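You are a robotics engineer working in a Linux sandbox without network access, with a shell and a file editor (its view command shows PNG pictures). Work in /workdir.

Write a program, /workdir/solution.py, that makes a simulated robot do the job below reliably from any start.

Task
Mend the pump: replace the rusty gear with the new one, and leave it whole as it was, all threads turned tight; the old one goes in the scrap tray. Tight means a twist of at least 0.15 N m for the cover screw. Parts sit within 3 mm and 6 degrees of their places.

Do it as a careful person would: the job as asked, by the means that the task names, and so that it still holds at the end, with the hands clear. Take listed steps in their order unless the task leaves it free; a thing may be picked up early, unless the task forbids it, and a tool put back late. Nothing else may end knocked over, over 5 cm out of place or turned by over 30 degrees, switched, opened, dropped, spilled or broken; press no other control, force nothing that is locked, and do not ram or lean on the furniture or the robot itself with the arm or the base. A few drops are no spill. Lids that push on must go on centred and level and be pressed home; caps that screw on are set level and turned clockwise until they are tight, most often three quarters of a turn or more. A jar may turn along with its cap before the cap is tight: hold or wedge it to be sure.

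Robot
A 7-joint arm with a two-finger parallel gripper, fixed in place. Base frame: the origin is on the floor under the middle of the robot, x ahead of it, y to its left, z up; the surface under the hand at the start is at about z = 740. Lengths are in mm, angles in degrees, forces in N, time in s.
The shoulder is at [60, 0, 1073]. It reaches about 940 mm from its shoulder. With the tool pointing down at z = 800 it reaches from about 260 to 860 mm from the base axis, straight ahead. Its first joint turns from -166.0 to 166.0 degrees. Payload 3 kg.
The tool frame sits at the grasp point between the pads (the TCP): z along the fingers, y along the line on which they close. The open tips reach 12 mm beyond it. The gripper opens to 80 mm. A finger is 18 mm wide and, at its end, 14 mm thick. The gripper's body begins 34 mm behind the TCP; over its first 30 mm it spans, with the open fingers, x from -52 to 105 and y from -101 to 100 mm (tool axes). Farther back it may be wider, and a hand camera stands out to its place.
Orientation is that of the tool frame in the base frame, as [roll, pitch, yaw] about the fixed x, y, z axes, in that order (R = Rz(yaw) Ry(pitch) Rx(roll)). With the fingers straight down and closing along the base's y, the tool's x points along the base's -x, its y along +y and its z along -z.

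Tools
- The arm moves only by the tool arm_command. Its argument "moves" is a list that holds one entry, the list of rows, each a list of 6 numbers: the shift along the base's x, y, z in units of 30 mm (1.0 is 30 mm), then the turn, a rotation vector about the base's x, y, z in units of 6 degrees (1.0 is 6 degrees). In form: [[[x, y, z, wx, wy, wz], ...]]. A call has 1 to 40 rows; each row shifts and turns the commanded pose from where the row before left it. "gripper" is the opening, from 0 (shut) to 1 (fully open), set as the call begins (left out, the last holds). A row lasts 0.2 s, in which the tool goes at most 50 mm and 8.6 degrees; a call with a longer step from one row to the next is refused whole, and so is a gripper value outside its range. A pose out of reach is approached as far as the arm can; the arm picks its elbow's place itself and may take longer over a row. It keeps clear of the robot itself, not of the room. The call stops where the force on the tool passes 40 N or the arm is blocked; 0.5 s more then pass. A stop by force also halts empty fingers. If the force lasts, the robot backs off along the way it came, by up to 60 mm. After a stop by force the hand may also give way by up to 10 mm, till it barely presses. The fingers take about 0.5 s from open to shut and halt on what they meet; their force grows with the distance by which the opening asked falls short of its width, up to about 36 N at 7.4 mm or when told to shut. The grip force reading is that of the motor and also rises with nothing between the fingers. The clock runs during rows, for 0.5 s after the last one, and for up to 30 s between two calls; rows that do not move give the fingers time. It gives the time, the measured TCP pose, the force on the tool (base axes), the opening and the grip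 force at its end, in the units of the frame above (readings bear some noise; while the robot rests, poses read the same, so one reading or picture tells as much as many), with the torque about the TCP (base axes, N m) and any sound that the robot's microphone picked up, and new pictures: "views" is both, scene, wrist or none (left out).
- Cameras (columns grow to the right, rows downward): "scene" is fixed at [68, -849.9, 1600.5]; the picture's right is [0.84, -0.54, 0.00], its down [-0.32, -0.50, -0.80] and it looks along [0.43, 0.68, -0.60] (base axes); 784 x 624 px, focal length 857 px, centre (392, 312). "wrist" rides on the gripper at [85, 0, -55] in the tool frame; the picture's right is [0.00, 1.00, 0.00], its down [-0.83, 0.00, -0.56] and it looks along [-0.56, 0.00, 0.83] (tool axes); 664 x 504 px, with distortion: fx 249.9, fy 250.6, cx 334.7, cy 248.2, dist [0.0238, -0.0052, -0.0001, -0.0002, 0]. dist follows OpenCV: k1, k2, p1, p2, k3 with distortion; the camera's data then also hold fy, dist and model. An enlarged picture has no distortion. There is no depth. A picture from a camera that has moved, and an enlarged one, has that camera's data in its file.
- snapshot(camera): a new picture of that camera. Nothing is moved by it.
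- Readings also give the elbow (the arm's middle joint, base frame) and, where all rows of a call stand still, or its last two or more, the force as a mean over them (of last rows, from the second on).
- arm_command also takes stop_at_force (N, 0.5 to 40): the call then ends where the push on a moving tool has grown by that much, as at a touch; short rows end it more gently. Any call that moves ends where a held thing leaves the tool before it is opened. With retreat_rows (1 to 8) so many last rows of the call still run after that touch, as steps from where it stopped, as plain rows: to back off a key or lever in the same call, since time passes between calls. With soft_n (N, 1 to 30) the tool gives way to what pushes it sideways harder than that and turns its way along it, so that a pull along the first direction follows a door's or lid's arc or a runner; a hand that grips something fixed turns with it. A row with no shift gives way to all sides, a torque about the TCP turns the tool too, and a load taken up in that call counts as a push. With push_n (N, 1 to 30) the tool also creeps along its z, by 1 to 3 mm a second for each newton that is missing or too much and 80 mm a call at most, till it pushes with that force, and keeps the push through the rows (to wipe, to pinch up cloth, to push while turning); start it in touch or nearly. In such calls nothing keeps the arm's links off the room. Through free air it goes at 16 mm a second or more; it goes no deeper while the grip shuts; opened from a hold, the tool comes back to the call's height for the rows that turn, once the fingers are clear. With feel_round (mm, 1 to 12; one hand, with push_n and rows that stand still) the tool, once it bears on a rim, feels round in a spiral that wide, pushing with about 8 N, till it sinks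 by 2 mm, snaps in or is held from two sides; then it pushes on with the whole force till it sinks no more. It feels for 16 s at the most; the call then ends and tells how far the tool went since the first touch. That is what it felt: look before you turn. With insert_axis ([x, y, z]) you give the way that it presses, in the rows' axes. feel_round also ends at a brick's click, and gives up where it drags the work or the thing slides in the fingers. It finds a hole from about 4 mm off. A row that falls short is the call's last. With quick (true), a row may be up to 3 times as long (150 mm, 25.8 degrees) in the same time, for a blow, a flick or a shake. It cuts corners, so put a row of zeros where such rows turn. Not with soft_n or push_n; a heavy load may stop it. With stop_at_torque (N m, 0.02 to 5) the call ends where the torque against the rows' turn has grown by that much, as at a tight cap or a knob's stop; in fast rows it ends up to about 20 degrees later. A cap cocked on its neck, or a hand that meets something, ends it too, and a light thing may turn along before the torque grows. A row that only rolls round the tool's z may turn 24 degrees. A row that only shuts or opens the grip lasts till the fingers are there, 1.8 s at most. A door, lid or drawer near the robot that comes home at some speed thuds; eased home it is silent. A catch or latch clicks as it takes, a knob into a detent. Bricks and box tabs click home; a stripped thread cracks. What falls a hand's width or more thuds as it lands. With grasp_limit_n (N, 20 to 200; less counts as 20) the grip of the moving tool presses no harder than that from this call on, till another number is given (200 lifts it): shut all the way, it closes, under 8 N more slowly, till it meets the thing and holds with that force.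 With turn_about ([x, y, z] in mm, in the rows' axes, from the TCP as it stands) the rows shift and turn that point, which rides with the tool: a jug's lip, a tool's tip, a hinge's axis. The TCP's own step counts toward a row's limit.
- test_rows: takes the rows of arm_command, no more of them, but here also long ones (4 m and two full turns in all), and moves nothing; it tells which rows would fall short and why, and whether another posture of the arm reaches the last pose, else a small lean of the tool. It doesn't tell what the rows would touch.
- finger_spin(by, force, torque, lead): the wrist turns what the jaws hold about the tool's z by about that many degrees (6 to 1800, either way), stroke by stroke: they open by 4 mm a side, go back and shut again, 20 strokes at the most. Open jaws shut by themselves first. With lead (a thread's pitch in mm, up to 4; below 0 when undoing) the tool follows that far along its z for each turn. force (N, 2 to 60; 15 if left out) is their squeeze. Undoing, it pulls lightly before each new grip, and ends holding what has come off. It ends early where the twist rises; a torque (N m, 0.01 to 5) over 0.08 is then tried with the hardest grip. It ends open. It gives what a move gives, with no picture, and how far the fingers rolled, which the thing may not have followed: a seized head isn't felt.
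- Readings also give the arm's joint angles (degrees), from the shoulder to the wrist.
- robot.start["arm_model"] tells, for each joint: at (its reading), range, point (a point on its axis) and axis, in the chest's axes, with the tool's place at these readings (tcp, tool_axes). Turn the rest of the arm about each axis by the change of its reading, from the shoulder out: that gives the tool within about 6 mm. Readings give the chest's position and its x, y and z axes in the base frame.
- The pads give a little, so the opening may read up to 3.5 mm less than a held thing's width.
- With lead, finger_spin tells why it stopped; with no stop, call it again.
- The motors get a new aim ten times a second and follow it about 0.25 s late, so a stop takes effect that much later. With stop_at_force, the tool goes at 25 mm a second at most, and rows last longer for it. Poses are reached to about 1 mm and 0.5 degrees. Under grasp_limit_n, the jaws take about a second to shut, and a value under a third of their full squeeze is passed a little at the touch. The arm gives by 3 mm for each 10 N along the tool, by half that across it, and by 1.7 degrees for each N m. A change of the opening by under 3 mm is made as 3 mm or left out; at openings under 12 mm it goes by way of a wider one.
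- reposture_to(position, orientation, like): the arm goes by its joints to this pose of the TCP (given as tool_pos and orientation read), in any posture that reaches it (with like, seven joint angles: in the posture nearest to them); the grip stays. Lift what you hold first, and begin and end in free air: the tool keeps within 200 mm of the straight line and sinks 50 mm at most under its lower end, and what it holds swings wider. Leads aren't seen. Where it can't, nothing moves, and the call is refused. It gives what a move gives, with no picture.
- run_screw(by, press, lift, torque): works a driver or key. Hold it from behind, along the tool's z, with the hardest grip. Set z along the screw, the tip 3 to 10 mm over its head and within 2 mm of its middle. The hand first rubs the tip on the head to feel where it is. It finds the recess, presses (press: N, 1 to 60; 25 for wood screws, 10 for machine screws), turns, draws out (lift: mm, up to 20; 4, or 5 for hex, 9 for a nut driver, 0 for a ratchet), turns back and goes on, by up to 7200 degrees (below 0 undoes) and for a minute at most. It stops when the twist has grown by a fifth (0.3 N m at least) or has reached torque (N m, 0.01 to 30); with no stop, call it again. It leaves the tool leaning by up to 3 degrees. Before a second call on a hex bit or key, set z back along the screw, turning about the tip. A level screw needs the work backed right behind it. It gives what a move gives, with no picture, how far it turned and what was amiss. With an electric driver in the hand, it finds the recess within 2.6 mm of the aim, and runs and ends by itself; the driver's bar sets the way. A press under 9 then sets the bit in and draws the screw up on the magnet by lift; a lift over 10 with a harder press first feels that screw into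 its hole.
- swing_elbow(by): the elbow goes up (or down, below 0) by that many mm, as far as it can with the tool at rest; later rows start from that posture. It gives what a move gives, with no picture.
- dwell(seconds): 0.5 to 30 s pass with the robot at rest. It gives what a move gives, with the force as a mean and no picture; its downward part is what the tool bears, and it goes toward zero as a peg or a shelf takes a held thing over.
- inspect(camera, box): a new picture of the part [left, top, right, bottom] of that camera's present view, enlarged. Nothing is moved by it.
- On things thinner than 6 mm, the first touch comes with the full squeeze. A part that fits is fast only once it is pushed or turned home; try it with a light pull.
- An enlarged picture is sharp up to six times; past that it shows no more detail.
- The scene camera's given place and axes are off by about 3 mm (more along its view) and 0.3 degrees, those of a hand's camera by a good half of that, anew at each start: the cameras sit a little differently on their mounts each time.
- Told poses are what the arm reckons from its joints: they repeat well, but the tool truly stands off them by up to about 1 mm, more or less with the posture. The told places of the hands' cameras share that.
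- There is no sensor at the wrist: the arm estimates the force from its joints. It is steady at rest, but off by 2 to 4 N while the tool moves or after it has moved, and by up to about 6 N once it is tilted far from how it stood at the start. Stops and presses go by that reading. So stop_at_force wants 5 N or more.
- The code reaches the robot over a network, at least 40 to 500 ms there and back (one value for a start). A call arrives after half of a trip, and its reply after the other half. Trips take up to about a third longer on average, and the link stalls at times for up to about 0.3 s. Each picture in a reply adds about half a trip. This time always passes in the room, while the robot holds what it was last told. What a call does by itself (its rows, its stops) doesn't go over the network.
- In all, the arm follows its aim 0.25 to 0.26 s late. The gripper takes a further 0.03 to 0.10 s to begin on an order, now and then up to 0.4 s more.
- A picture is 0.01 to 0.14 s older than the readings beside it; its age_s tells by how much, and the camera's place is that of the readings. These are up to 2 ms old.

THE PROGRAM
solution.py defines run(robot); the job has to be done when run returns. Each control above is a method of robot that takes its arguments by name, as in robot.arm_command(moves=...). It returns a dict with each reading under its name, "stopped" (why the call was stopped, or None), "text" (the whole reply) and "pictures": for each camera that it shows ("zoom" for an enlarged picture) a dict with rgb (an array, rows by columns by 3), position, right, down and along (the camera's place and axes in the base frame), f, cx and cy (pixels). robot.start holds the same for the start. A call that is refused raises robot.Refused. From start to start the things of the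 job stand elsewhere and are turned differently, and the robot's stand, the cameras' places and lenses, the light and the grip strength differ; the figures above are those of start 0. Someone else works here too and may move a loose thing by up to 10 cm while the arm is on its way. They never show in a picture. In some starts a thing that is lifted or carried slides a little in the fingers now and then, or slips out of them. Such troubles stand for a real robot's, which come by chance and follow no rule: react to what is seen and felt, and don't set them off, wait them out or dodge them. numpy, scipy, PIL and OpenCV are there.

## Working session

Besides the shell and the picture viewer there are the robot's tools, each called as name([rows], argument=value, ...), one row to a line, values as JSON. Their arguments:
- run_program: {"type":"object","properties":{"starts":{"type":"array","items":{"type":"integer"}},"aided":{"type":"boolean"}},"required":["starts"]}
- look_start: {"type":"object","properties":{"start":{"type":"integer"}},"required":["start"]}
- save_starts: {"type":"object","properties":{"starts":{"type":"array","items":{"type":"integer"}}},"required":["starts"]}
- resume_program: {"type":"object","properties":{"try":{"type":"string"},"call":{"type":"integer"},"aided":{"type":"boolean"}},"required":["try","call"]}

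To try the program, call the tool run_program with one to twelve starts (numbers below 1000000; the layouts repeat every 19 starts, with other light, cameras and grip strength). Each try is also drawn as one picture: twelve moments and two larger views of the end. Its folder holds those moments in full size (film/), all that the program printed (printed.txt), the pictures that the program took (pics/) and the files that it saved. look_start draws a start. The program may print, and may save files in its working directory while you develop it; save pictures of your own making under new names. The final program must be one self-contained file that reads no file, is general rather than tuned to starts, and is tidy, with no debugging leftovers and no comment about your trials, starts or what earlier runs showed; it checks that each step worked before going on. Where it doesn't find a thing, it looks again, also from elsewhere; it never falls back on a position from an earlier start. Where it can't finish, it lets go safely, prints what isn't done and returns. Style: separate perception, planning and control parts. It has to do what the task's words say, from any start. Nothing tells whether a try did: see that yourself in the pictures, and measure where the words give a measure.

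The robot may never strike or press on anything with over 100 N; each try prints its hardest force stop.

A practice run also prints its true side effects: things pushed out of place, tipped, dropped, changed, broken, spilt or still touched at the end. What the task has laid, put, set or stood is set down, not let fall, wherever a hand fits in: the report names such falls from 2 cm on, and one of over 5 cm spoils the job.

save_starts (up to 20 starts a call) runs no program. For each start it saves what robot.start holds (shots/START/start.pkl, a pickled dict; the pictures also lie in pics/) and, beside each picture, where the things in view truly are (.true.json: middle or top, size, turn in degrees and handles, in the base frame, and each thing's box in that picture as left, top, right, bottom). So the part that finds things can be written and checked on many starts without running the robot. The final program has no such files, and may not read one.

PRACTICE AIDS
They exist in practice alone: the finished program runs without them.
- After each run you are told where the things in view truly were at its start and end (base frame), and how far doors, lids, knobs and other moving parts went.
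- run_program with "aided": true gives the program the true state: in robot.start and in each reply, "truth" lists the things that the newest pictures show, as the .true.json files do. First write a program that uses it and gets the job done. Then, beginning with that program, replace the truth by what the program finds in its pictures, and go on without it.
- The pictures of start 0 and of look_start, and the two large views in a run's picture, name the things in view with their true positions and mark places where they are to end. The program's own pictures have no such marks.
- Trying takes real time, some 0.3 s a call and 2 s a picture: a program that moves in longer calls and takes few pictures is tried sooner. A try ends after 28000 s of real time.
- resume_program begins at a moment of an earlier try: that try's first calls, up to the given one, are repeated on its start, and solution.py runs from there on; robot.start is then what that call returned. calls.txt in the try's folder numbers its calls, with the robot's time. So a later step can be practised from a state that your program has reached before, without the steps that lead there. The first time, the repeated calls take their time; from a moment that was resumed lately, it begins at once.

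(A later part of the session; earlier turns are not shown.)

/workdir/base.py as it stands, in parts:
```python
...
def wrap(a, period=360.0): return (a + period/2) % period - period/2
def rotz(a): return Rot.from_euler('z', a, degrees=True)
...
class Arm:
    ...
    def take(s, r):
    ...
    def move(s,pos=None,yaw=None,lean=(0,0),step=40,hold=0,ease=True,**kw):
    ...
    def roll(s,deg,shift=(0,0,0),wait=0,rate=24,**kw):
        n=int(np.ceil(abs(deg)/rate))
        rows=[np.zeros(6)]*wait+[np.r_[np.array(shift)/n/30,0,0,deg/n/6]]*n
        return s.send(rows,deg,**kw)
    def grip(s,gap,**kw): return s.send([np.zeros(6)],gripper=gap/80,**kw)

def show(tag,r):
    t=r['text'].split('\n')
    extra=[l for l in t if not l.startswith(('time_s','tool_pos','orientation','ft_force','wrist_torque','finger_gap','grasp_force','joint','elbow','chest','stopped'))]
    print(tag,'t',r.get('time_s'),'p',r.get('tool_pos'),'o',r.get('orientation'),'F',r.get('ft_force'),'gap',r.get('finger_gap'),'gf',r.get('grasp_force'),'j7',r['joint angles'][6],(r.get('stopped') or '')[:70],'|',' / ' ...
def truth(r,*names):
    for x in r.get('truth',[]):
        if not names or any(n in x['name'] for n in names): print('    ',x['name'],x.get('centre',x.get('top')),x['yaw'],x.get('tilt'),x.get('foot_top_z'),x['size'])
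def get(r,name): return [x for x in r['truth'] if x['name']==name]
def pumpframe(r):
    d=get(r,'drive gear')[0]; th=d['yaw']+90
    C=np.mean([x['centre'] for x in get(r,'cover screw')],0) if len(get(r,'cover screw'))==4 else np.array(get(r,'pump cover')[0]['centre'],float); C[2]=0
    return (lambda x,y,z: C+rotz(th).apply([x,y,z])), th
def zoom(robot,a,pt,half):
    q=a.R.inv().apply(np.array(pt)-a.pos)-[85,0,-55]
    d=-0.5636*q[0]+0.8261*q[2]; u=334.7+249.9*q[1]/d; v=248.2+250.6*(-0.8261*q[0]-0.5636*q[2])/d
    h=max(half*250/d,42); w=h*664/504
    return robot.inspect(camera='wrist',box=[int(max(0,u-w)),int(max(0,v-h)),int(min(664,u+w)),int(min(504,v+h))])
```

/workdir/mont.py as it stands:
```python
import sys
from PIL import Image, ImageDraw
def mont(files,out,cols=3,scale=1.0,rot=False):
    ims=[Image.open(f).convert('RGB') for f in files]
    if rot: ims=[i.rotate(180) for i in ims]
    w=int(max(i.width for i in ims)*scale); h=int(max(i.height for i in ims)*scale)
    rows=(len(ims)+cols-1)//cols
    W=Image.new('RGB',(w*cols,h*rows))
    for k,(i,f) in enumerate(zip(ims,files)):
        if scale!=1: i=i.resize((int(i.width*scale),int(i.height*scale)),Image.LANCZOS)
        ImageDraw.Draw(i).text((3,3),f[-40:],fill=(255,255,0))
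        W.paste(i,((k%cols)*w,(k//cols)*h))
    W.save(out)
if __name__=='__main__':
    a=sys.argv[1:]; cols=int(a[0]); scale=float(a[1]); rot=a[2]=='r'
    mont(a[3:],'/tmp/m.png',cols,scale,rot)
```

resume_program(try="013_start19", call=189, aided=true)

```text
start 19: the program ran to its end; ended at 700 s after 175 calls; force stops 0; side effects: none; picture: runs/014_start19/film.png
truly, at the start (base frame, mm): drive gear middle [608.0, 65.0, 795.0], turned -90.0 degrees; new gear middle [559.0, -94.0, 764.0], turned 97.0 degrees; pump cover middle [608.0, 50.0, 800.0], turned -90.0 degrees; cover screw middle [589.0, 89.0, 801.0], turned -90.0 degrees; cover screw middle [627.0, 89.0, 801.0], turned -90.0 degrees; cover screw middle [589.0, 11.0, 801.0], turned -90.0 degrees; cover screw middle [627.0, 11.0, 801.0], turned -90.0 degrees; pump scrap top [538.0, -220.0, 744.0], turned -90.0 degrees; scrap tray middle [538.0, -220.0, 752.0], turned -90.0 degrees
truly, at the end (base frame, mm): drive gear middle [608.0, 66.0, 795.0], turned -86.0 degrees; pump cover middle [608.0, 51.0, 800.0], turned -90.0 degrees; cover screw middle [589.0, 89.0, 801.0], turned -5.0 degrees; cover screw middle [627.0, 89.0, 801.0], turned -12.0 degrees; cover screw middle [589.0, 11.0, 801.0], turned -35.0 degrees; cover screw middle [627.0, 11.0, 801.0], turned -61.0 degrees; rusty gear middle [539.0, -220.0, 768.0], turned -75.0 degrees; pump scrap top [538.0, -220.0, 744.0], turned -90.0 degrees; scrap tray middle [538.0, -220.0, 752.0], turned -90.0 degrees; leaflet middle [945.0, -8.0, 873.0], turned -93.0 degrees; die spring middle [803.0, 310.0, 765.0], turned -84.0 degrees; yellow hex key middle [558.0, 410.0, 805.0], turned -90.0 degrees
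, 802.0), 0.04, 1.4, 12.3, 0.01)
((-25.0, 801.0), 0.04, 0.7, 12.0, 0.16)
((-35.0, 801.0), 0.07, 4.6, 12.3, 0.05)
((-35.0, 801.0), 0.19, 0.8, 12.3, -0.19)
19 -39 475.7
((22.0, 805.0), 0.18, 2.4, 12.3, -0.07)
((98.0, 804.0), -0.04, 0.7, 11.8, -0.09)
((168.0, 803.0), -0.12, 2.7, 11.8, -0.22)
((-122.0, 802.0), -0.07, 3.9, 11.8, -0.1)
((-55.0, 801.0), 0.03, 1.2, 12.0, -0.18)
((-61.0, 801.0), -0.08, 3.7, 11.8, -0.07)
((-61.0, 801.0), -0.06, 0.4, 11.5, -0.09)
-19 39 586.5
((-103.0, 806.0), -0.07, 2.7, 12.3, 0.17)
((150.0, 806.0), 0.02, 1.9, 11.8, 0.1)
((40.0, 805.0), 0.01, 1.6, 11.8, -0.06)
((-71.0, 805.0), -0.05, 0.9, 11.8, -0.03)
((178.0, 805.0), -0.05, 0.2, 11.8, 0.07)
((68.0, 804.0), 0.01, 1.2, 12.3, -0.02)
((-42.0, 804.0), -0.06, 1.6, 12.3, -0.07)
((-149.0, 803.0), 0.08, 2.2, 11.8, -0.14)
((101.0, 803.0), -0.02, 1.1, 11.5, 0.1)
((-10.0, 803.0), 0.06, 1.7, 11.8, 0.1)
((-122.0, 802.0), -0.03, 0.1, 12.0, -0.07)
((127.0, 802.0), 0.05, 1.9, 12.3, 0.0)
((19.0, 802.0), -0.04, 1.5, 12.3, -0.12)
((-3.0, 801.0), -0.12, 1.4, 11.8, -0.14)
((-4.0, 801.0), -0.05, 3.4, 12.0, -0.01)
((-5.0, 801.0), 0.05, -1.7, 11.8, -0.1)
((-5.0, 801.0), -0.15, 2.1, 11.8, 0.26)
((-5.0, 801.0), 0.1, 3.8, 11.8, -0.12)
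((-5.0, 801.0), 0.06, 2.2, 11.8, 0.05)
((-6.0, 801.0), -0.15, 2.8, 11.8, -0.05)
19 39 697.9
((-108.0, 806.0), -0.03, 2.2, 11.8, 0.01)
((142.0, 806.0), 0.04, 2.3, 11.5, 0.15)
((33.0, 805.0), -0.06, 1.7, 11.8, 0.1)
((-79.0, 805.0), 0.01, 2.9, 12.0, 0.1)
((171.0, 805.0), 0.0, 2.2, 12.3, 0.05)
((62.0, 804.0), 0.08, 0.8, 12.3, 0.0)
((-47.0, 804.0), -0.01, 1.8, 11.8, -0.11)
((-157.0, 803.0), -0.1, 0.5, 11.8, -0.15)
((93.0, 803.0), -0.1, 1.0, 11.8, 0.15)
((-18.0, 803.0), 0.13, 0.6, 12.0, 0.04)
((-128.0, 802.0), -0.13, 2.0, 12.3, 0.0)
((124.0, 802.0), -0.01, 1.3, 12.3, 0.03)
((15.0, 802.0), 0.04, 1.1, 11.8, -0.05)
((-11.0, 801.0), 0.14, 1.1, 12.0, -0.05)
((-11.0, 801.0), -0.06, 1.6, 12.0, -0.04)
((-11.0, 801.0), -0.11, 1.1, 12.0, 0.14)
((-12.0, 801.0), 0.14, 1.1, 12.0, -0.09)
((-12.0, 801.0), -0.02, 1.5, 12.0, 0.1)
((-12.0, 801.0), 0.12, 0.7, 12.3, 0.06)
((-12.0, 801.0), 0.07, 0.0, 12.0, -0.13)
     pump cover [608.0, 51.0, 800.0] -90.0 0 [790.0, 811.0] [100.0, 58.0, 21.0]
     cover screw [589.0, 89.0, 801.0] -5.0 0 [785.0, 818.0] [13.0, 13.0, 33.0]
     cover screw [627.0, 89.0, 801.0] -12.0 0 [785.0, 818.0] [13.0, 13.0, 33.0]
     cover screw [589.0, 11.0, 801.0] -35.0 0 [785.0, 818.0] [13.0, 13.0, 33.0]
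     cover screw [627.0, 11.0, 801.0] -61.0 0 [785.0, 818.0] [13.0, 13.0, 33.0]
```

```bash
cd /workdir; tail -2 runs/014_start19/calls.txt; cat base.py > solution.py; cat >> solution.py <<'EOF'
def run(robot):
    a=Arm(robot)
    th=0
    C=np.array([607.8,50.4,0])
    P=lambda x,y,z: C+rotz(th).apply([x,y,z])
    a.yaw=th+90+wrap(a.yaw-th-90)
    def scr(r,c):
        s=min(get(r,'cover screw'),key=lambda x:np.linalg.norm(np.array(x['centre'])-c)); return s['yaw']
    a.move(P(0,0,950))
    r=a.move(P(-50,360,920),th+90,gripper=0.5,views='wrist')
    r=a.move(P(-50,360,855)); a.grip(0)
    r=a.move(P(-50,360,960),step=20)
    for sx,sy in [(-19,-39),(19,-39)]:
        c=P(sx,sy,801)
        r=a.move(P(sx,sy,960),th+90,views='wrist'); y0=scr(r,c)
        r=a.move(P(sx,sy,932))
        r=a.take(robot.run_screw(by=-60,press=10,lift=0)); show('run',r)
        for rep in range(2):
            out=[]
            for k in range(70):
                r=a.roll(-(5 if wrap(scr(r,c)-y0)>20 else 1.5)); out.append((wrap(scr(r,c)-y0),r['wrist_torque'][2]))
                if out[-1][0]<-35: break
            print('KEY',out)
            r=a.roll(75,rate=8)
        a.move(a.pos+[0,0,30],lean=a.lean)
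EOF
```

```text
363 699.9 s arm_command
364 700.1 s inspect
```

resume_program(try="014_start19", call=364, aided=true)

```text
start 19: the program ran to its end; ended at 962 s after 251 calls; force stops 0; side effects: pump key is still touched; picture: runs/015_start19/film.png
truly, at the start (base frame, mm): drive gear middle [608.0, 65.0, 795.0], turned -90.0 degrees; new gear middle [559.0, -94.0, 764.0], turned 97.0 degrees; pump cover middle [608.0, 50.0, 800.0], turned -90.0 degrees; cover screw middle [589.0, 89.0, 801.0], turned -90.0 degrees; cover screw middle [627.0, 89.0, 801.0], turned -90.0 degrees; cover screw middle [589.0, 11.0, 801.0], turned -90.0 degrees; cover screw middle [627.0, 11.0, 801.0], turned -90.0 degrees; pump scrap top [538.0, -220.0, 744.0], turned -90.0 degrees; scrap tray middle [538.0, -220.0, 752.0], turned -90.0 degrees
truly, at the end (base frame, mm): drive gear middle [608.0, 66.0, 795.0], turned -85.0 degrees; pump cover middle [608.0, 51.0, 800.0], turned -91.0 degrees; cover screw middle [589.0, 89.0, 801.0], turned -5.0 degrees; cover screw middle [627.0, 89.0, 801.0], turned -12.0 degrees; cover screw middle [589.0, 11.0, 801.0], turned -33.0 degrees; cover screw middle [627.0, 11.0, 801.0], turned -61.0 degrees; rusty gear middle [539.0, -220.0, 768.0], turned -75.0 degrees; pump scrap top [538.0, -220.0, 744.0], turned -90.0 degrees; yellow hex key middle [627.0, 11.0, 897.0], turned -83.0 degrees; scrap tray middle [538.0, -220.0, 752.0], turned -90.0 degrees; leaflet middle [945.0, -8.0, 873.0], turned -93.0 degrees; die spring middle [803.0, 310.0, 765.0], turned -84.0 degrees
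1.0, -0.02), (-1.0, -0.11), (-1.0, -0.05), (-1.0, -0.11), (-1.0, -0.15), (-1.0, 0.03), (-1.0, 0.12), (-1.0, 0.22), (-2.0, 0.27), (-3.0, 0.27), (-4.0, 0.4), (-6.0, 0.57), (-7.0, 0.58), (-9.0, 0.56), (-10.0, 0.56), (-12.0, 0.65), (-13.0, 0.6), (-14.0, 0.69), (-15.0, 0.56), (-16.0, 0.51), (-17.0, 0.73), (-18.0, 0.56), (-19.0, 0.7), (-20.0, 0.8), (-20.0, 0.74), (-21.0, 0.59), (-22.0, 0.69), (-22.0, 0.64), (-23.0, 0.7), (-24.0, 0.86), (-25.0, 0.78), (-25.0, 0.78), (-26.0, 0.89), (-27.0, 0.89), (-28.0, 0.87), (-28.0, 0.84), (-29.0, 0.78), (-30.0, 0.67), (-31.0, 1.1), (-31.0, 1.15), (-32.0, 1.1), (-33.0, 0.92), (-34.0, 0.84), (-35.0, 0.97), (-36.0, 0.94)]
run t 860.3 p [627.5, 10.7, 924.3] o [-179.7, 0.9, -27.6] F [1.0, 1.1, 7.9] gap 17.6 gf 29.3 j7 -129.3  | turned: -59.0
KEY [(52.0, 0.0), (48.0, -0.04), (43.0, -0.16), (38.0, -0.01), (33.0, -0.1), (28.0, 0.04), (23.0, 0.06), (18.0, 0.14), (17.0, -0.03), (16.0, 0.13), (15.0, -0.12), (15.0, 0.0), (15.0, -0.19), (15.0, -0.11), (15.0, 0.11), (15.0, 0.09), (15.0, 0.04), (15.0, 0.14), (14.0, 0.09), (13.0, -0.08), (11.0, 0.06), (10.0, 0.13), (9.0, 0.17), (8.0, 0.26), (7.0, 0.26), (5.0, 0.1), (4.0, 0.18), (3.0, 0.18), (1.0, 0.36), (0.0, 0.15), (-1.0, 0.33), (-3.0, 0.24), (-4.0, 0.43), (-5.0, 0.49), (-7.0, 0.41), (-8.0, 0.49), (-9.0, 0.48), (-11.0, 0.44), (-12.0, 0.59), (-13.0, 0.62), (-15.0, 0.56), (-16.0, 0.79), (-17.0, 0.77), (-18.0, 0.66), (-19.0, 0.57), (-20.0, 0.63), (-20.0, 0.91), (-21.0, 0.81), (-21.0, 0.9), (-22.0, 0.78), (-23.0, 0.8), (-23.0, 0.76), (-24.0, 0.83), (-25.0, 0.89), (-25.0, 0.86), (-26.0, 0.79), (-27.0, 0.68), (-27.0, 0.86), (-29.0, 0.82), (-29.0, 0.82), (-30.0, 0.8), (-31.0, 0.93), (-32.0, 0.93), (-32.0, 0.9), (-33.0, 1.13), (-34.0, 0.84), (-35.0, 0.73), (-36.0, 1.08)]
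KEY [(-9.0, -0.47), (-9.0, -0.53), (-9.0, -0.34), (-9.0, -0.23), (-9.0, -0.42), (-9.0, -0.25), (-9.0, 0.04), (-9.0, -0.03), (-9.0, -0.1), (-9.0, 0.03), (-9.0, -0.04), (-9.0, -0.1), (-9.0, 0.06), (-9.0, -0.12), (-9.0, -0.08), (-9.0, -0.07), (-9.0, 0.02), (-9.0, 0.15), (-9.0, 0.43), (-11.0, 0.55), (-12.0, 0.45), (-13.0, 0.5), (-15.0, 0.66), (-16.0, 0.78), (-17.0, 0.69), (-18.0, 0.69), (-19.0, 0.51), (-19.0, 0.7), (-20.0, 0.6), (-21.0, 0.59), (-21.0, 0.67), (-22.0, 0.8), (-22.0, 0.89), (-23.0, 0.79), (-24.0, 0.78), (-25.0, 0.81), (-25.0, 0.86), (-26.0, 0.89), (-27.0, 0.73), (-28.0, 0.88), (-28.0, 0.9), (-29.0, 0.92), (-30.0, 0.85), (-31.0, 0.96), (-32.0, 0.89), (-33.0, 0.96), (-33.0, 1.18), (-34.0, 0.99), (-35.0, 0.87), (-36.0, 0.91)]
```

```bash
cd /workdir; for s in 19 20 21 22 23 24 25 26 27 28 29 30; do echo "== $s"; cut -c1-210 runs/007_start$s/printed.txt | head -14; done | head -190
```

```text
== 19
moved [0. 0. 0.]
moved [0. 0. 0.]
grip 4.9 gf 28.7 gap 11.5 ([0.0, 0.0, -22.0], 98.0, 0)  []
lift 6.3 gf 28.3 gap 11.5 ([0.0, 0.0, -22.0], 98.0, 0)  []
 carry 8.1 gf 28.9 gap 11.5 ([0.0, 0.0, -23.0], 98.0, 0)  []
 carry 10.1 gf 29.8 gap 11.5 ([0.0, -0.0, -22.0], 98.0, 0)  []
 carry 12.5 gf 28.7 gap 11.5 ([0.0, 0.0, -22.0], 98.0, 0)  []
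 carry 15.1 gf 29.2 gap 11.5 ([0.0, 0.0, -22.0], 98.0, 0)  []
low 16.4 gf 29.2 gap 11.5 ([0.0, -0.0, -22.0], 98.0, 0)  []
set 18.0 gf 29.0 gap 11.5 ([0.0, 0.0, -22.0], 98.0, 0) stopped in row 4: the force on the tool changed by as much as was asked; the commanded pose now lies on the row's line, as far along as the tool got []
left 20.0 gf 0.0 gap 32.5 ([0.0, 2.0, -86.0], 98.0, 0)  []
moved [0. 0. 0.]
moved [0. 0. 0.]
grip 24.1 gf 29.3 gap 11.5 ([0.0, -0.0, -22.0], 99.0, 0)  []
== 20
moved [0. 0. 0.]
moved [0. 0. 0.]
grip 5.5 gf 33.6 gap 11.5 ([0.0, 0.0, -22.0], -81.0, 1)  []
lift 6.9 gf 34.0 gap 11.5 ([-0.0, 1.0, -22.0], -81.0, 1)  []
 carry 8.3 gf 34.5 gap 11.5 ([0.0, -0.0, -22.0], -81.0, 0)  []
 carry 10.6 gf 33.9 gap 11.5 ([-0.0, 1.0, -22.0], -81.0, 0)  []
 carry 13.1 gf 34.3 gap 11.5 ([-0.0, 1.0, -22.0], -81.0, 0)  []
 carry 15.5 gf 34.1 gap 11.5 ([-0.0, -0.0, -22.0], -81.0, 1)  []
low 16.9 gf 34.3 gap 11.5 ([0.0, 0.0, -22.0], -81.0, 0)  []
set 18.4 gf 33.8 gap 11.5 ([-0.0, 0.0, -22.0], -81.0, 0)  []
left 20.5 gf 0.2 gap 32.4 ([0.0, 1.0, -85.0], -81.0, 0)  []
moved [0. 0. 0.]
moved [0. 0. 0.]
grip 24.7 gf 33.6 gap 11.5 ([0.0, 0.0, -22.0], -81.0, 1)  []
== 21
moved [0. 0. 0.]
moved [0. 0. 0.]
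grip 6.1 gf 40.0 gap 11.2 ([-0.0, 0.0, -22.0], -92.0, 1)  []
lift 7.6 gf 40.3 gap 11.2 ([0.0, -1.0, -22.0], -92.0, 1)  []
 carry 10.1 gf 40.0 gap 11.2 ([0.0, -0.0, -22.0], -92.0, 1)  []
 carry 12.2 gf 39.9 gap 11.2 ([-0.0, -0.0, -23.0], -92.0, 0)  []
 carry 14.8 gf 39.6 gap 11.2 ([0.0, -0.0, -22.0], -92.0, 0)  []
 carry 16.1 gf 40.3 gap 11.2 ([0.0, -0.0, -22.0], -92.0, 0)  []
low 17.6 gf 39.8 gap 11.2 ([0.0, -0.0, -22.0], -92.0, 0)  []
set 19.1 gf 40.0 gap 11.2 ([-0.0, -0.0, -22.0], -92.0, 0)  []
left 21.8 gf 0.0 gap 32.2 ([0.0, -0.0, -85.0], -92.0, 0)  []
moved [0. 0. 0.]
moved [0. 0. 0.]
grip 26.2 gf 39.7 gap 11.2 ([0.0, 0.0, -22.0], -92.0, 0)  []
== 22
moved [0. 0. 0.]
moved [0. 0. 0.]
grip 6.1 gf 30.7 gap 11.4 ([-0.0, -1.0, -22.0], 62.0, 0)  []
lift 7.6 gf 22.9 gap 0.0 ([0.0, 1.0, -94.0], 54.0, 0) stopped in row 4: the held thing left the tool; the commanded pose is now the measured one []
 carry 9.8 gf 22.4 gap 0.0 ([180.0, 70.0, -116.0], 54.0, 0)  []
lost 11.7 gf 22.3 gap 0.0 ([180.0, 70.0, -116.0], 54.0, 0)  []
{'name': 'new gear', 'centre': [539.0, 429.0, 764.0], 'size': [35.0, 35.0, 48.0], 'yaw': 54.0, 'tilt': 0, 'foot_top_z': [740.0, 788.0]}
== 23
moved [0. 0. 0.]
moved [0. 0. 0.]
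grip 7.8 gf 35.1 gap 11.2 ([-1.0, -1.0, -23.0], -4.0, 1)  []
lift 9.2 gf 35.0 gap 11.2 ([-1.0, 1.0, -23.0], -4.0, 1)  []
 carry 10.3 gf 34.7 gap 11.2 ([-0.0, 0.0, -23.0], -4.0, 1)  []
 carry 12.3 gf 34.9 gap 11.2 ([-0.0, 1.0, -23.0], -4.0, 1)  []
 carry 14.6 gf 35.3 gap 11.2 ([-0.0, -0.0, -23.0], -4.0, 1)  []
 carry 17.1 gf 34.5 gap 11.2 ([-1.0, -0.0, -23.0], -7.0, 1)  []
low 18.6 gf 34.6 gap 11.2 ([0.0, -0.0, -23.0], -7.0, 1)  []
set 20.1 gf 34.8 gap 11.2 ([0.0, 0.0, -23.0], -7.0, 1)  []
left 22.1 gf 0.0 gap 32.3 ([1.0, 0.0, -86.0], -7.0, 0)  []
moved [0. 0. 0.]
moved [0. 0. 0.]
grip 26.7 gf 24.9 gap 0.0 ([-34.0, 84.0, -23.0], -7.0, 0)  []
== 24
moved [0. 0. 0.]
moved [66. 15. -7.]
grip 11.4 gf 24.0 gap 0.0 ([6.0, -2.0, -30.0], -43.0, 90)  []
lift 13.0 gf 24.0 gap 0.0 ([-3.0, 7.0, -123.0], 137.0, 90)  []
 carry 16.1 gf 23.7 gap 0.0 ([280.0, 112.0, -123.0], 137.0, 90)  []
lost 17.9 gf 24.0 gap 0.0 ([280.0, 112.0, -123.0], 137.0, 90)  []
{'name': 'new gear', 'centre': [639.0, 543.0, 757.0], 'size': [35.0, 35.0, 48.0], 'yaw': 137.0, 'tilt': 90, 'foot_top_z': [735.0, 780.0]}
== 25
moved [0. 0. 0.]
moved [0. 0. 0.]
grip 5.0 gf 38.1 gap 11.5 ([-0.0, -0.0, -22.0], -54.0, 1)  []
lift 6.3 gf 38.2 gap 11.5 ([0.0, -1.0, -22.0], -54.0, 1)  []
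 carry 8.1 gf 38.2 gap 11.5 ([-0.0, -0.0, -22.0], -54.0, 0)  []
 carry 10.1 gf 38.3 gap 11.5 ([-0.0, -0.0, -22.0], -55.0, 1)  []
 carry 12.4 gf 37.7 gap 11.5 ([0.0, -0.0, -22.0], -54.0, 1)  []
 carry 15.2 gf 37.6 gap 11.5 ([0.0, 0.0, -23.0], -54.0, 1)  []
low 16.6 gf 37.6 gap 11.5 ([0.0, -0.0, -23.0], -54.0, 1)  []
set 18.2 gf 37.9 gap 11.5 ([-1.0, -0.0, -22.0], -54.0, 0) stopped in row 4: the force on the tool changed by as much as was asked; the commanded pose now lies on the row's line, as far along as the tool got []
left 20.2 gf 0.1 gap 32.4 ([1.0, -1.0, -86.0], -54.0, 0)  []
moved [0. 0. 0.]
moved [0. 0. 0.]
grip 24.1 gf 38.0 gap 11.5 ([-0.0, -0.0, -22.0], -54.0, 0)  []
== 26
moved [0. 0. 0.]
moved [0. 0. 0.]
grip 6.5 gf 30.7 gap 11.6 ([-0.0, -0.0, -22.0], 10.0, 0)  []
lift 7.9 gf 30.9 gap 11.6 ([0.0, 0.0, -22.0], 10.0, 0)  []
 carry 10.3 gf 31.0 gap 11.6 ([0.0, -1.0, -22.0], 10.0, 0)  []
 carry 12.4 gf 31.0 gap 11.6 ([0.0, 0.0, -23.0], 10.0, 0)  []
 carry 14.9 gf 30.9 gap 11.6 ([0.0, 0.0, -22.0], 10.0, 0)  []
 carry 17.1 gf 31.0 gap 11.6 ([-0.0, 0.0, -23.0], 10.0, 0)  []
low 18.5 gf 30.9 gap 11.6 ([0.0, 0.0, -22.0], 10.0, 0)  []
set 19.9 gf 30.8 gap 11.6 ([0.0, 0.0, -22.0], 10.0, 0)  []
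left 22.1 gf 0.2 gap 32.3 ([0.0, 0.0, -86.0], 10.0, 0)  []
moved [0. 0. 0.]
moved [0. 0. 0.]
grip 26.4 gf 30.9 gap 11.6 ([0.0, -0.0, -22.0], 10.0, 1)  []
== 27
moved [0. 0. 0.]
moved [0. 0. 0.]
grip 6.7 gf 33.0 gap 11.5 ([0.0, 1.0, -22.0], -19.0, 0)  []
lift 8.3 gf 33.4 gap 11.5 ([1.0, 0.0, -22.0], -19.0, 0)  []
 carry 10.6 gf 32.6 gap 11.5 ([0.0, 0.0, -22.0], -19.0, 0)  []
 carry 12.8 gf 33.3 gap 11.5 ([0.0, -0.0, -21.0], -19.0, 0)  []
 carry 15.2 gf 33.1 gap 11.5 ([-0.0, -0.0, -22.0], -19.0, 0)  []
 carry 16.8 gf 33.4 gap 11.5 ([0.0, 0.0, -22.0], -19.0, 0)  []
low 18.4 gf 33.0 gap 11.5 ([-1.0, -1.0, -21.0], -19.0, 3)  []
set 19.7 gf 33.3 gap 11.5 ([-1.0, -1.0, -21.0], -18.0, 5) stopped in row 3: the force on the tool passed its limit at 42 N (the readings are from after the stop); the commanded pose is now the measured one []
left 22.9 gf 0.0 gap 32.4 ([122.0, -25.0, -92.0], -32.0, 90)  []
== 28
moved [0. 0. 0.]
moved [0. 0. 0.]
grip 7.3 gf 42.9 gap 11.2 ([0.0, 0.0, -23.0], -25.0, 1)  []
lift 8.9 gf 43.2 gap 11.2 ([0.0, 0.0, -23.0], -25.0, 0)  []
 carry 12.2 gf 43.4 gap 11.2 ([-0.0, -0.0, -22.0], -25.0, 0)  []
 carry 14.4 gf 42.8 gap 11.2 ([0.0, -0.0, -22.0], -25.0, 0)  []
 carry 17.0 gf 43.5 gap 11.2 ([0.0, 0.0, -22.0], -25.0, 1)  []
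 carry 20.3 gf 43.3 gap 11.2 ([0.0, 0.0, -23.0], -25.0, 0)  []
low 21.9 gf 43.5 gap 11.2 ([-0.0, 0.0, -23.0], -25.0, 0)  []
set 23.5 gf 42.7 gap 11.2 ([0.0, -1.0, -22.0], -25.0, 0)  []
left 25.8 gf 0.0 gap 32.2 ([0.0, -1.0, -86.0], -25.0, 0)  []
moved [0. 0. 0.]
moved [0. 0. 0.]
grip 30.4 gf 44.0 gap 11.2 ([1.0, 1.0, -23.0], -25.0, 1)  []
== 29
moved [0. 0. 0.]
moved [0. 0. 0.]
grip 7.9 gf 41.9 gap 11.2 ([-0.0, 0.0, -22.0], -131.0, 0)  []
lift 9.6 gf 42.1 gap 11.2 ([0.0, 0.0, -22.0], -131.0, 0)  []
 carry 10.7 gf 41.6 gap 11.2 ([-0.0, 1.0, -22.0], -131.0, 0)  []
 carry 12.9 gf 42.0 gap 11.2 ([-0.0, 1.0, -22.0], -130.0, 0)  []
 carry 15.7 gf 42.0 gap 11.2 ([0.0, 0.0, -22.0], -131.0, 0)  []
 carry 18.7 gf 41.4 gap 11.2 ([0.0, 1.0, -22.0], -131.0, 0)  []
low 20.4 gf 41.5 gap 11.2 ([-0.0, 0.0, -22.0], -130.0, 0)  []
set 22.3 gf 41.8 gap 11.2 ([-0.0, 0.0, -22.0], -130.0, 0) stopped in row 4: the force on the tool changed by as much as was asked; the commanded pose now lies on the row's line, as far along as the tool got []
left 24.8 gf 0.1 gap 32.3 ([8.0, -16.0, -86.0], -130.0, 0)  []
moved [0. 0. 0.]
moved [0. 0. 0.]
grip 29.9 gf 41.3 gap 11.2 ([1.0, 0.0, -22.0], -130.0, 0)  []
== 30
moved [0. 0. 0.]
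moved [0. 0. 0.]
grip 6.6 gf 31.1 gap 11.5 ([-0.0, -0.0, -21.0], -37.0, 1)  []
lift 8.2 gf 31.5 gap 11.5 ([0.0, 0.0, -22.0], -37.0, 0)  []
 carry 10.6 gf 31.3 gap 11.5 ([0.0, 0.0, -22.0], -37.0, 0)  []
 carry 12.8 gf 31.4 gap 11.5 ([0.0, 0.0, -22.0], -37.0, 0)  []
 carry 15.4 gf 30.9 gap 11.5 ([-0.0, -0.0, -22.0], -37.0, 0)  []
 carry 16.8 gf 30.7 gap 11.5 ([0.0, 0.0, -21.0], -37.0, 0)  []
low 18.5 gf 31.1 gap 11.5 ([-0.0, 0.0, -22.0], -37.0, 0)  []
set 20.1 gf 30.9 gap 11.5 ([-0.0, -1.0, -21.0], -37.0, 0)  []
left 23.1 gf 0.0 gap 32.6 ([-0.0, 1.0, -85.0], -37.0, 0)  []
moved [0. 0. 0.]
moved [0. 0. 0.]
grip 28.0 gf 30.8 gap 11.5 ([1.0, 0.0, -22.0], -37.0, 0)  []
```

```bash
cd /workdir; for s in 19 20 21 22 23 24 25 26 27 28 29 30; do echo "== $s $(grep -c '^grip' runs/007_start$s/printed.txt)"; grep -n -B3 -A2 -E "left the tool|gap 0.0" runs/007_start$s/printed.txt | cut -c1-150 | head -12; grep moved runs/007_start$s/printed.txt | grep -v '0. 0. 0.'; done; grep -h "" runs/007_start29/printed.txt | cut -c1-100 | tail -28
```

```text
== 19 3
27- carry 46.8 gf 28.5 gap 11.5 ([1.0, 0.0, -22.0], 99.0, 0)  []
28- carry 48.8 gf 28.9 gap 11.5 ([1.0, -0.0, -22.0], 99.0, 0)  []
29- carry 51.1 gf 29.4 gap 11.5 ([1.0, 0.0, -22.0], 99.0, 0)  []
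30: carry 53.6 gf 22.4 gap 0.0 ([22.0, 32.0, -111.0], 101.0, 1) stopped in row 10: the held thing left the tool; the commanded pose is now the measure
31:lost 55.2 gf 22.4 gap 0.0 ([44.0, 26.0, -119.0], -4.0, 46)  []
32-{'name': 'new gear', 'centre': [602.0, -66.0, 760.0], 'size': [35.0, 35.0, 48.0], 'yaw': -4.0, 'tilt': 46, 'foot_top_z': [731.0, 790.0]}
== 20 3
== 21 3
== 22 1
1-moved [0. 0. 0.]
2-moved [0. 0. 0.]
3-grip 6.1 gf 30.7 gap 11.4 ([-0.0, -1.0, -22.0], 62.0, 0)  []
4:lift 7.6 gf 22.9 gap 0.0 ([0.0, 1.0, -94.0], 54.0, 0) stopped in row 4: the held thing left the tool; the commanded pose is now the measured one []
5: carry 9.8 gf 22.4 gap 0.0 ([180.0, 70.0, -116.0], 54.0, 0)  []
6:lost 11.7 gf 22.3 gap 0.0 ([180.0, 70.0, -116.0], 54.0, 0)  []
7-{'name': 'new gear', 'centre': [539.0, 429.0, 764.0], 'size': [35.0, 35.0, 48.0], 'yaw': 54.0, 'tilt': 0, 'foot_top_z': [740.0, 788.0]}
== 23 2
11-left 22.1 gf 0.0 gap 32.3 ([1.0, 0.0, -86.0], -7.0, 0)  []
12-moved [0. 0. 0.]
13-moved [0. 0. 0.]
14:grip 26.7 gf 24.9 gap 0.0 ([-34.0, 84.0, -23.0], -7.0, 0)  []
15:lift 28.2 gf 25.4 gap 0.0 ([-33.0, 85.0, -117.0], -7.0, 0)  []
16: carry 29.6 gf 24.8 gap 0.0 ([35.0, -3.0, -116.0], -7.0, 0)  []
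17:lost 31.3 gf 25.1 gap 0.0 ([35.0, -3.0, -117.0], -7.0, 0)  []
18-{'name': 'new gear', 'centre': [428.0, 484.0, 764.0], 'size': [35.0, 35.0, 48.0], 'yaw': -7.0, 'tilt': 0, 'foot_top_z': [740.0, 788.0]}
== 24 1
1-moved [0. 0. 0.]
2-moved [66. 15. -7.]
3:grip 11.4 gf 24.0 gap 0.0 ([6.0, -2.0, -30.0], -43.0, 90)  []
4:lift 13.0 gf 24.0 gap 0.0 ([-3.0, 7.0, -123.0], 137.0, 90)  []
5: carry 16.1 gf 23.7 gap 0.0 ([280.0, 112.0, -123.0], 137.0, 90)  []
6:lost 17.9 gf 24.0 gap 0.0 ([280.0, 112.0, -123.0], 137.0, 90)  []
7-{'name': 'new gear', 'centre': [639.0, 543.0, 757.0], 'size': [35.0, 35.0, 48.0], 'yaw': 137.0, 'tilt': 90, 'foot_top_z': [735.0, 780.0]}
moved [66. 15. -7.]
== 25 3
== 26 3
== 27 1
== 28 3
== 29 3
== 30 2
12-moved [0. 0. 0.]
13-moved [0. 0. 0.]
14-grip 28.0 gf 30.8 gap 11.5 ([1.0, 0.0, -22.0], -37.0, 0)  []
15:lift 29.4 gf 21.3 gap 0.0 ([1.0, 2.0, -93.0], -36.0, 2) stopped in row 4: the held thing left the tool; the commanded pose is now the measured one 
16: carry 31.6 gf 21.6 gap 0.0 ([133.0, 156.0, -116.0], -36.0, 0)  []
17:lost 33.4 gf 21.7 gap 0.0 ([133.0, 156.0, -116.0], -36.0, 0)  []
18-{'name': 'new gear', 'centre': [351.0, 656.0, 764.0], 'size': [35.0, 35.0, 48.0], 'yaw': -36.0, 'tilt': 0, 'foot_top_z': [740.0, 788.0]}
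 carry 12.9 gf 42.0 gap 11.2 ([-0.0, 1.0, -22.0], -130.0, 0)  []
 carry 15.7 gf 42.0 gap 11.2 ([0.0, 0.0, -22.0], -131.0, 0)  []
 carry 18.7 gf 41.4 gap 11.2 ([0.0, 1.0, -22.0], -131.0, 0)  []
low 20.4 gf 41.5 gap 11.2 ([-0.0, 0.0, -22.0], -130.0, 0)  []
set 22.3 gf 41.8 gap 11.2 ([-0.0, 0.0, -22.0], -130.0, 0) stopped in row 4: the force on the tool ch
left 24.8 gf 0.1 gap 32.3 ([8.0, -16.0, -86.0], -130.0, 0)  []
moved [0. 0. 0.]
moved [0. 0. 0.]
grip 29.9 gf 41.3 gap 11.2 ([1.0, 0.0, -22.0], -130.0, 0)  []
lift 31.5 gf 42.1 gap 11.2 ([0.0, 1.0, -23.0], -130.0, 0)  []
 carry 32.8 gf 42.4 gap 11.2 ([1.0, 2.0, -22.0], -130.0, 0)  []
 carry 35.2 gf 42.0 gap 11.2 ([1.0, 1.0, -23.0], -130.0, 0)  []
 carry 38.1 gf 41.9 gap 11.2 ([1.0, 1.0, -23.0], -130.0, 0)  []
 carry 41.2 gf 41.9 gap 11.2 ([0.0, 1.0, -22.0], -130.0, 0)  []
low 42.8 gf 42.2 gap 11.2 ([1.0, 1.0, -22.0], -130.0, 0)  []
set 44.8 gf 41.6 gap 11.2 ([1.0, 1.0, -22.0], -130.0, 0) stopped in row 4: the force on the tool cha
left 47.3 gf 0.0 gap 32.3 ([8.0, -15.0, -86.0], -130.0, 0)  []
moved [0. 0. 0.]
moved [0. 0. 0.]
grip 52.5 gf 42.0 gap 11.2 ([-0.0, 0.0, -22.0], -130.0, 0)  []
lift 54.1 gf 41.9 gap 11.2 ([-1.0, 0.0, -23.0], -130.0, 0)  []
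 carry 55.6 gf 41.8 gap 11.2 ([0.0, 0.0, -22.0], -130.0, 0)  []
 carry 57.9 gf 41.8 gap 11.2 ([-0.0, -0.0, -22.0], -130.0, 0)  []
 carry 60.7 gf 42.1 gap 11.2 ([0.0, 0.0, -22.0], -130.0, 0)  []
 carry 63.7 gf 42.1 gap 11.2 ([-1.0, 0.0, -22.0], -130.0, 0)  []
low 65.4 gf 42.2 gap 11.2 ([-1.0, 1.0, -23.0], -130.0, 0)  []
set 67.0 gf 42.2 gap 11.2 ([-0.0, 0.0, -22.0], -130.0, 0)  []
left 70.0 gf 0.1 gap 32.3 ([1.0, 1.0, -86.0], -130.0, 0)  []
```

```bash
cd /workdir; df -h . | tail -1; du -sh runs; cat runs/010_start19/pics/173_wrist.json; echo; cat runs/010_start19/pics/175_zoom.json; echo; ls runs/010_start19 runs/010_start19/pics | head -30; python3 - <<'EOF'
import pickle
s=pickle.load(open('shots/3/start.pkl','rb'))
for k,v in s.items():
    if k=='pictures':
        for c,p in v.items(): print(c,{a:(b if a!='rgb' else b.shape) for a,b in p.items()})
    elif k!='text': print(k,v)
EOF
```

```text
/dev/vda        252G  1.7G   80G   3% /
257M	runs
{"position": [551.8, 51.4, 915.9], "right": [-0.0025, 1.0, -0.0027], "down": [0.8282, 0.0036, 0.5604], "along": [0.5604, -0.0008, -0.8282], "f": 249.9, "cx": 334.7, "cy": 248.2, "fy": 250.6, "dist": [0.0238, -0.0052, -0.0001, -0.0002, 0], "model": "radial", "age_s": 0.041}
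{"position": [551.6, 51.3, 915.6], "right": [-0.0025, 1.0, -0.0025], "down": [0.8278, 0.0035, 0.561], "along": [0.561, -0.0006, -0.8278], "f": 571.1, "cx": 334.5, "cy": 358.2, "age_s": 0.047}
runs/010_start19:
calls.txt
film
film.png
pics
printed.txt
solution.py

runs/010_start19/pics:
165_wrist.json
165_wrist.png
166_scene.json
166_scene.png
166_wrist.json
166_wrist.png
167_wrist.json
167_wrist.png
169_wrist.json
169_wrist.png
171_wrist.json
171_wrist.png
172_wrist.json
172_wrist.png
173_wrist.json
173_wrist.png
175_zoom.json
175_zoom.png
176_wrist.json
176_wrist.png
177_zoom.json
stopped None
time_s 0.0
tool_pos [455.3, 13.7, 1021.8]
orientation [180.0, 0.0, -180.0]
ft_force [0.0, 0.0, 0.0]
wrist_torque [0.0, 0.0, 0.0]
finger_gap 80.0
grasp_force 0.1
joint angles [1.9, -23.0, 0.1, 150.4, 0.1, 52.7, 2.0]
elbow [12.0, -1.1, 1396.0]
chest position [0.0, 0.1, 1072.8]
chest axes [[1.0, 0.0, 0.0], [0.0, 1.0, 0.0], [0.0, 0.0, 1.0]]
scene {'position': array([ -75.7,  512. , 1452.5]), 'right': array([-0.3426, -0.9395,  0.    ]), 'down': array([-0.6607,  0.2409, -0.7109]), 'along': array([ 0.6679, -0.2435, -0.7033]), 'f': 854.3, 'cx': 392.0, 'cy': 312.0, 'age_s': 0.034, 'rgb': (624, 784, 3)}
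wrist {'position': array([ 371.7,   13.8, 1076.9]), 'right': array([-9.e-04,  1.e+00, -9.e-04]), 'down': array([0.8263, 0.0012, 0.5633]), 'along': array([ 5.633e-01, -2.000e-04, -8.263e-01]), 'f': 249.9, 'cx': 334.7, 'cy': 248.2, 'fy': 250.6, 'dist': array([ 0.0238, -0.0052, -0.0001, -0.0002,  0.    ]), 'model': 'radial', 'age_s': 0.051, 'rgb': (504, 664, 3)}
arm_model {'at': [1.87, -23.01, 0.13, 150.37, 0.08, 52.65, 1.96], 'range': [[-164.0, 164.0], [-99.0, 99.0], [-164.0, 164.0], [6.0, 174.0], [-164.0, 164.0], [-33.0, 179.0], [-209.0, 119.0]], 'point': [[60.0, 0.0, 0.0], [60.0, 0.0, 0.0], [-63.5, -4.0, 290.8], [12.4, -1.4, 323.1], [367.5, 10.8, 155.7], [367.5, 10.8, 155.7], [455.4, 13.8, 48.7]], 'axis': [[0.0, 0.0, 1.0], [-0.0326, 0.9995, 0.0], [-0.3908, -0.0127, 0.9204], [-0.0347, 0.9994, -0.0009], [0.7945, 0.027, -0.6067], [-0.0339, 0.9994, 0.0001], [-0.0001, 0.0001, -1.0]], 'slides': [False, False, False, False, False, False, False], 'tcp': [455.4, 13.8, -51.3], 'tool_axes': [[-1.0, 0.0003, 0.0001], [0.0003, 1.0, 0.0001], [-0.0001, 0.0001, -1.0]]}
```

```bash
cd /workdir; python3 mont.py 4 0.55 n $(for s in 1 2 3 4 5 6 7 8 9 10 11 12; do echo shots/$s/pics/000_scene.png; done)
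```

```text
(no output)
```

View /tmp/m.png

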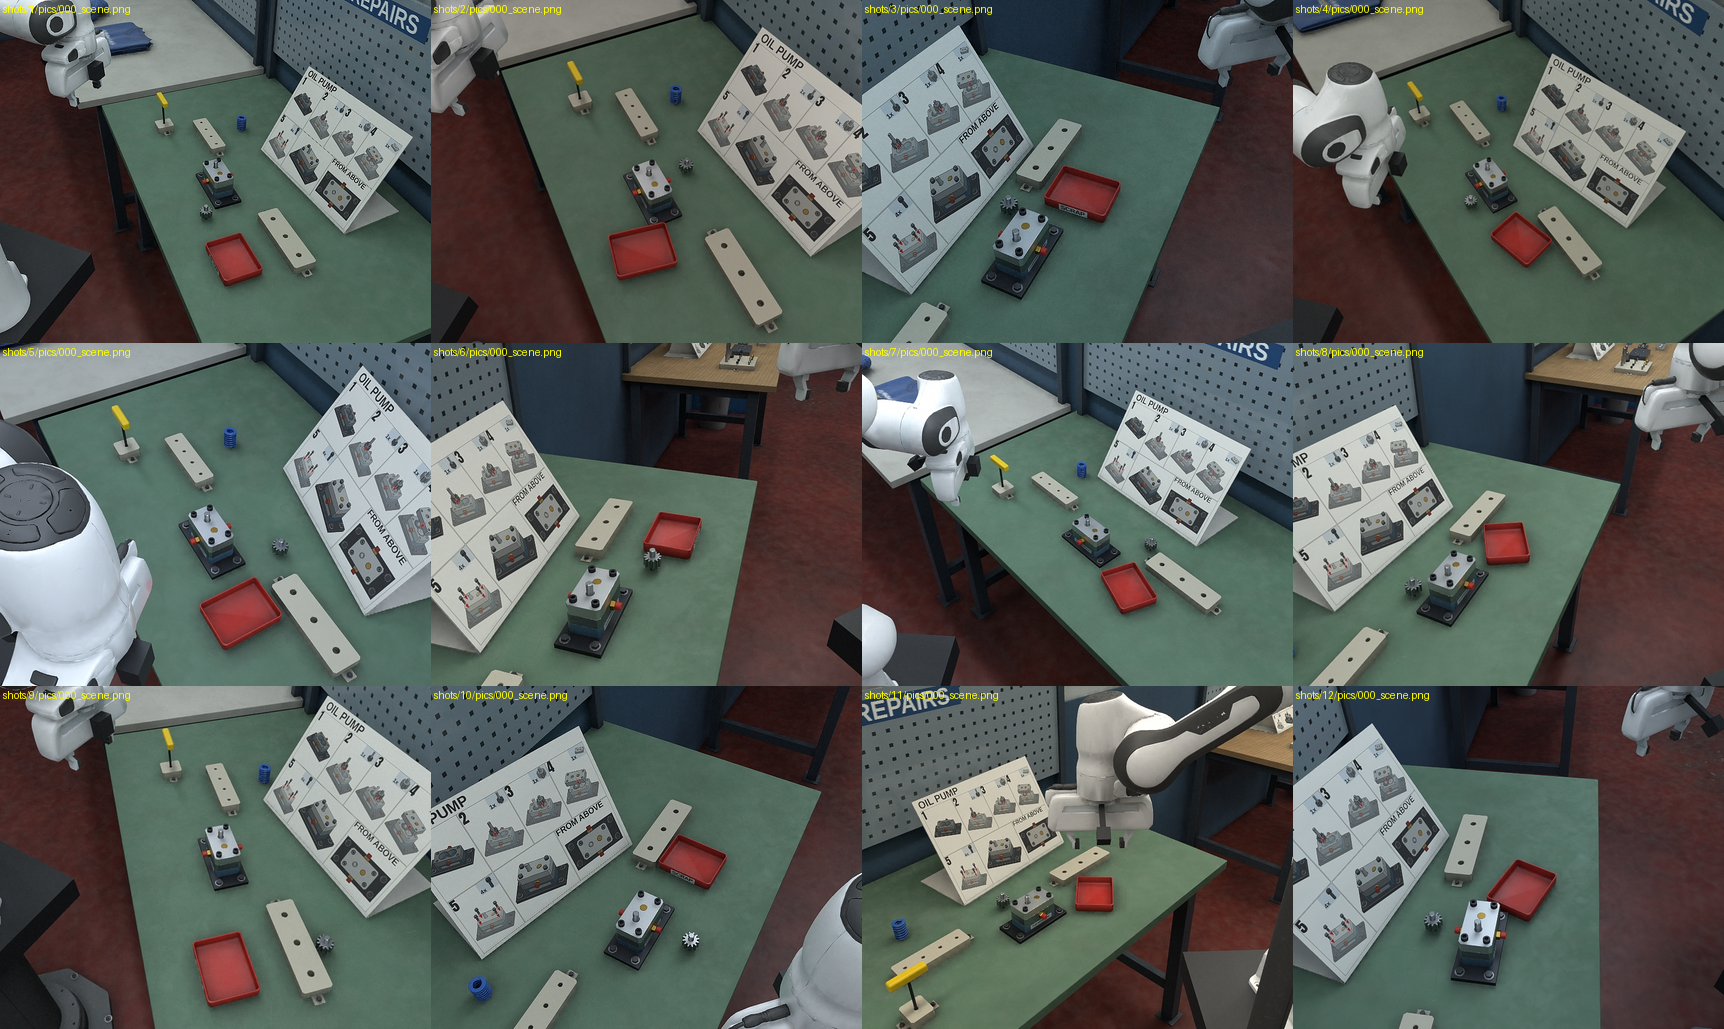

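```bash
cd /workdir; cat >> base.py <<'EOF'

LOG=[]
def keep(tag,r,a,truth=None):
    for cam,p in r['pictures'].items():
        q={k:v for k,v in p.items() if k!='rgb'}
        q['png']=cv2.imencode('.png',np.ascontiguousarray(p['rgb']))[1]
        LOG.append(dict(tag=tag,cam=cam,pic=q,tool_pos=r.get('tool_pos',a.last['tool_pos']),orientation=r.get('orientation',a.last['orientation']),gap=a.gap,truth=r.get('truth')))
def dump(): pickle.dump(LOG,open('log.pkl','wb'))
EOF
cat base.py > solution.py; cat >> solution.py <<'EOF'
def run(robot):
    a=Arm(robot); keep('start',robot.start,a)
    P,th=pumpframe(robot.start)
    rng=np.random.default_rng(int(abs(robot.start['pictures']['scene']['rgb'].sum())))
    keep('startzoom',robot.inspect(camera='scene',box=[196,156,588,468]),a)
    az=lambda p: np.degrees(np.arctan2(p[1],p[0]))
    C=P(0,0,0); mid=az(C)+45
    a.move(P(0,0,990),mid-135,step=48)
    for y in (-135,-45,45,135):
        r=a.move(P(0,0,900)+np.r_[rng.normal(0,4,2),0],mid+y,views='wrist',hold=1); keep('survey',r,a); keep('surveyzoom',zoom(robot,a,P(0,0,800),62),a)
    def views(tag,n=3):
        r=a.move(views='scene'); g=get(r,'new gear') or get(a.move(views='wrist'),'new gear')
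        G=np.array(g[0]['centre']) if g else np.array(get(robot.start,'new gear')[0]['centre'])
        r=a.move([G[0],G[1],900],th+90)
        for y in (90,0,-90)[:n]:
            r=a.move(np.array([G[0],G[1],860])+np.r_[rng.normal(0,4,2),0],th+y,views='wrist',hold=1); keep(tag,r,a); keep(tag+'zoom',zoom(robot,a,G,45),a)
        return G
    G=views('gear')
    try:
        a.move([G[0],G[1],860],th+90 if abs(rotz(-th).apply(G-C)[0])<60 else th,gripper=0.5)
        r=a.move([G[0],G[1],787],step=15,views='wrist'); keep('pre',r,a)
        r=a.grip(0)
        if a.gap>5:
            r=a.move([G[0],G[1],870],views='wrist',hold=1); keep('hand',r,a); keep('handzoom',zoom(robot,a,a.pos-[0,0,20],38),a)
            a.move(P(-100,90,870)); ang=rng.uniform(0,360); m=rng.uniform(15,32)
            a.move(P(-100,90,800+rng.uniform(0,25)),lean=(m*np.cos(ang),m*np.sin(ang)) if 0 else rotz(a.yaw).apply([0,-m,0])[:2])
            a.grip(60); a.move(a.pos+[0,0,80],lean=a.lean); a.move(P(-100,90,900),gripper=1)
        G=views('lying')
        truth(a.last,'new gear')
    finally: dump()
EOF
```

```text
(no output)
```

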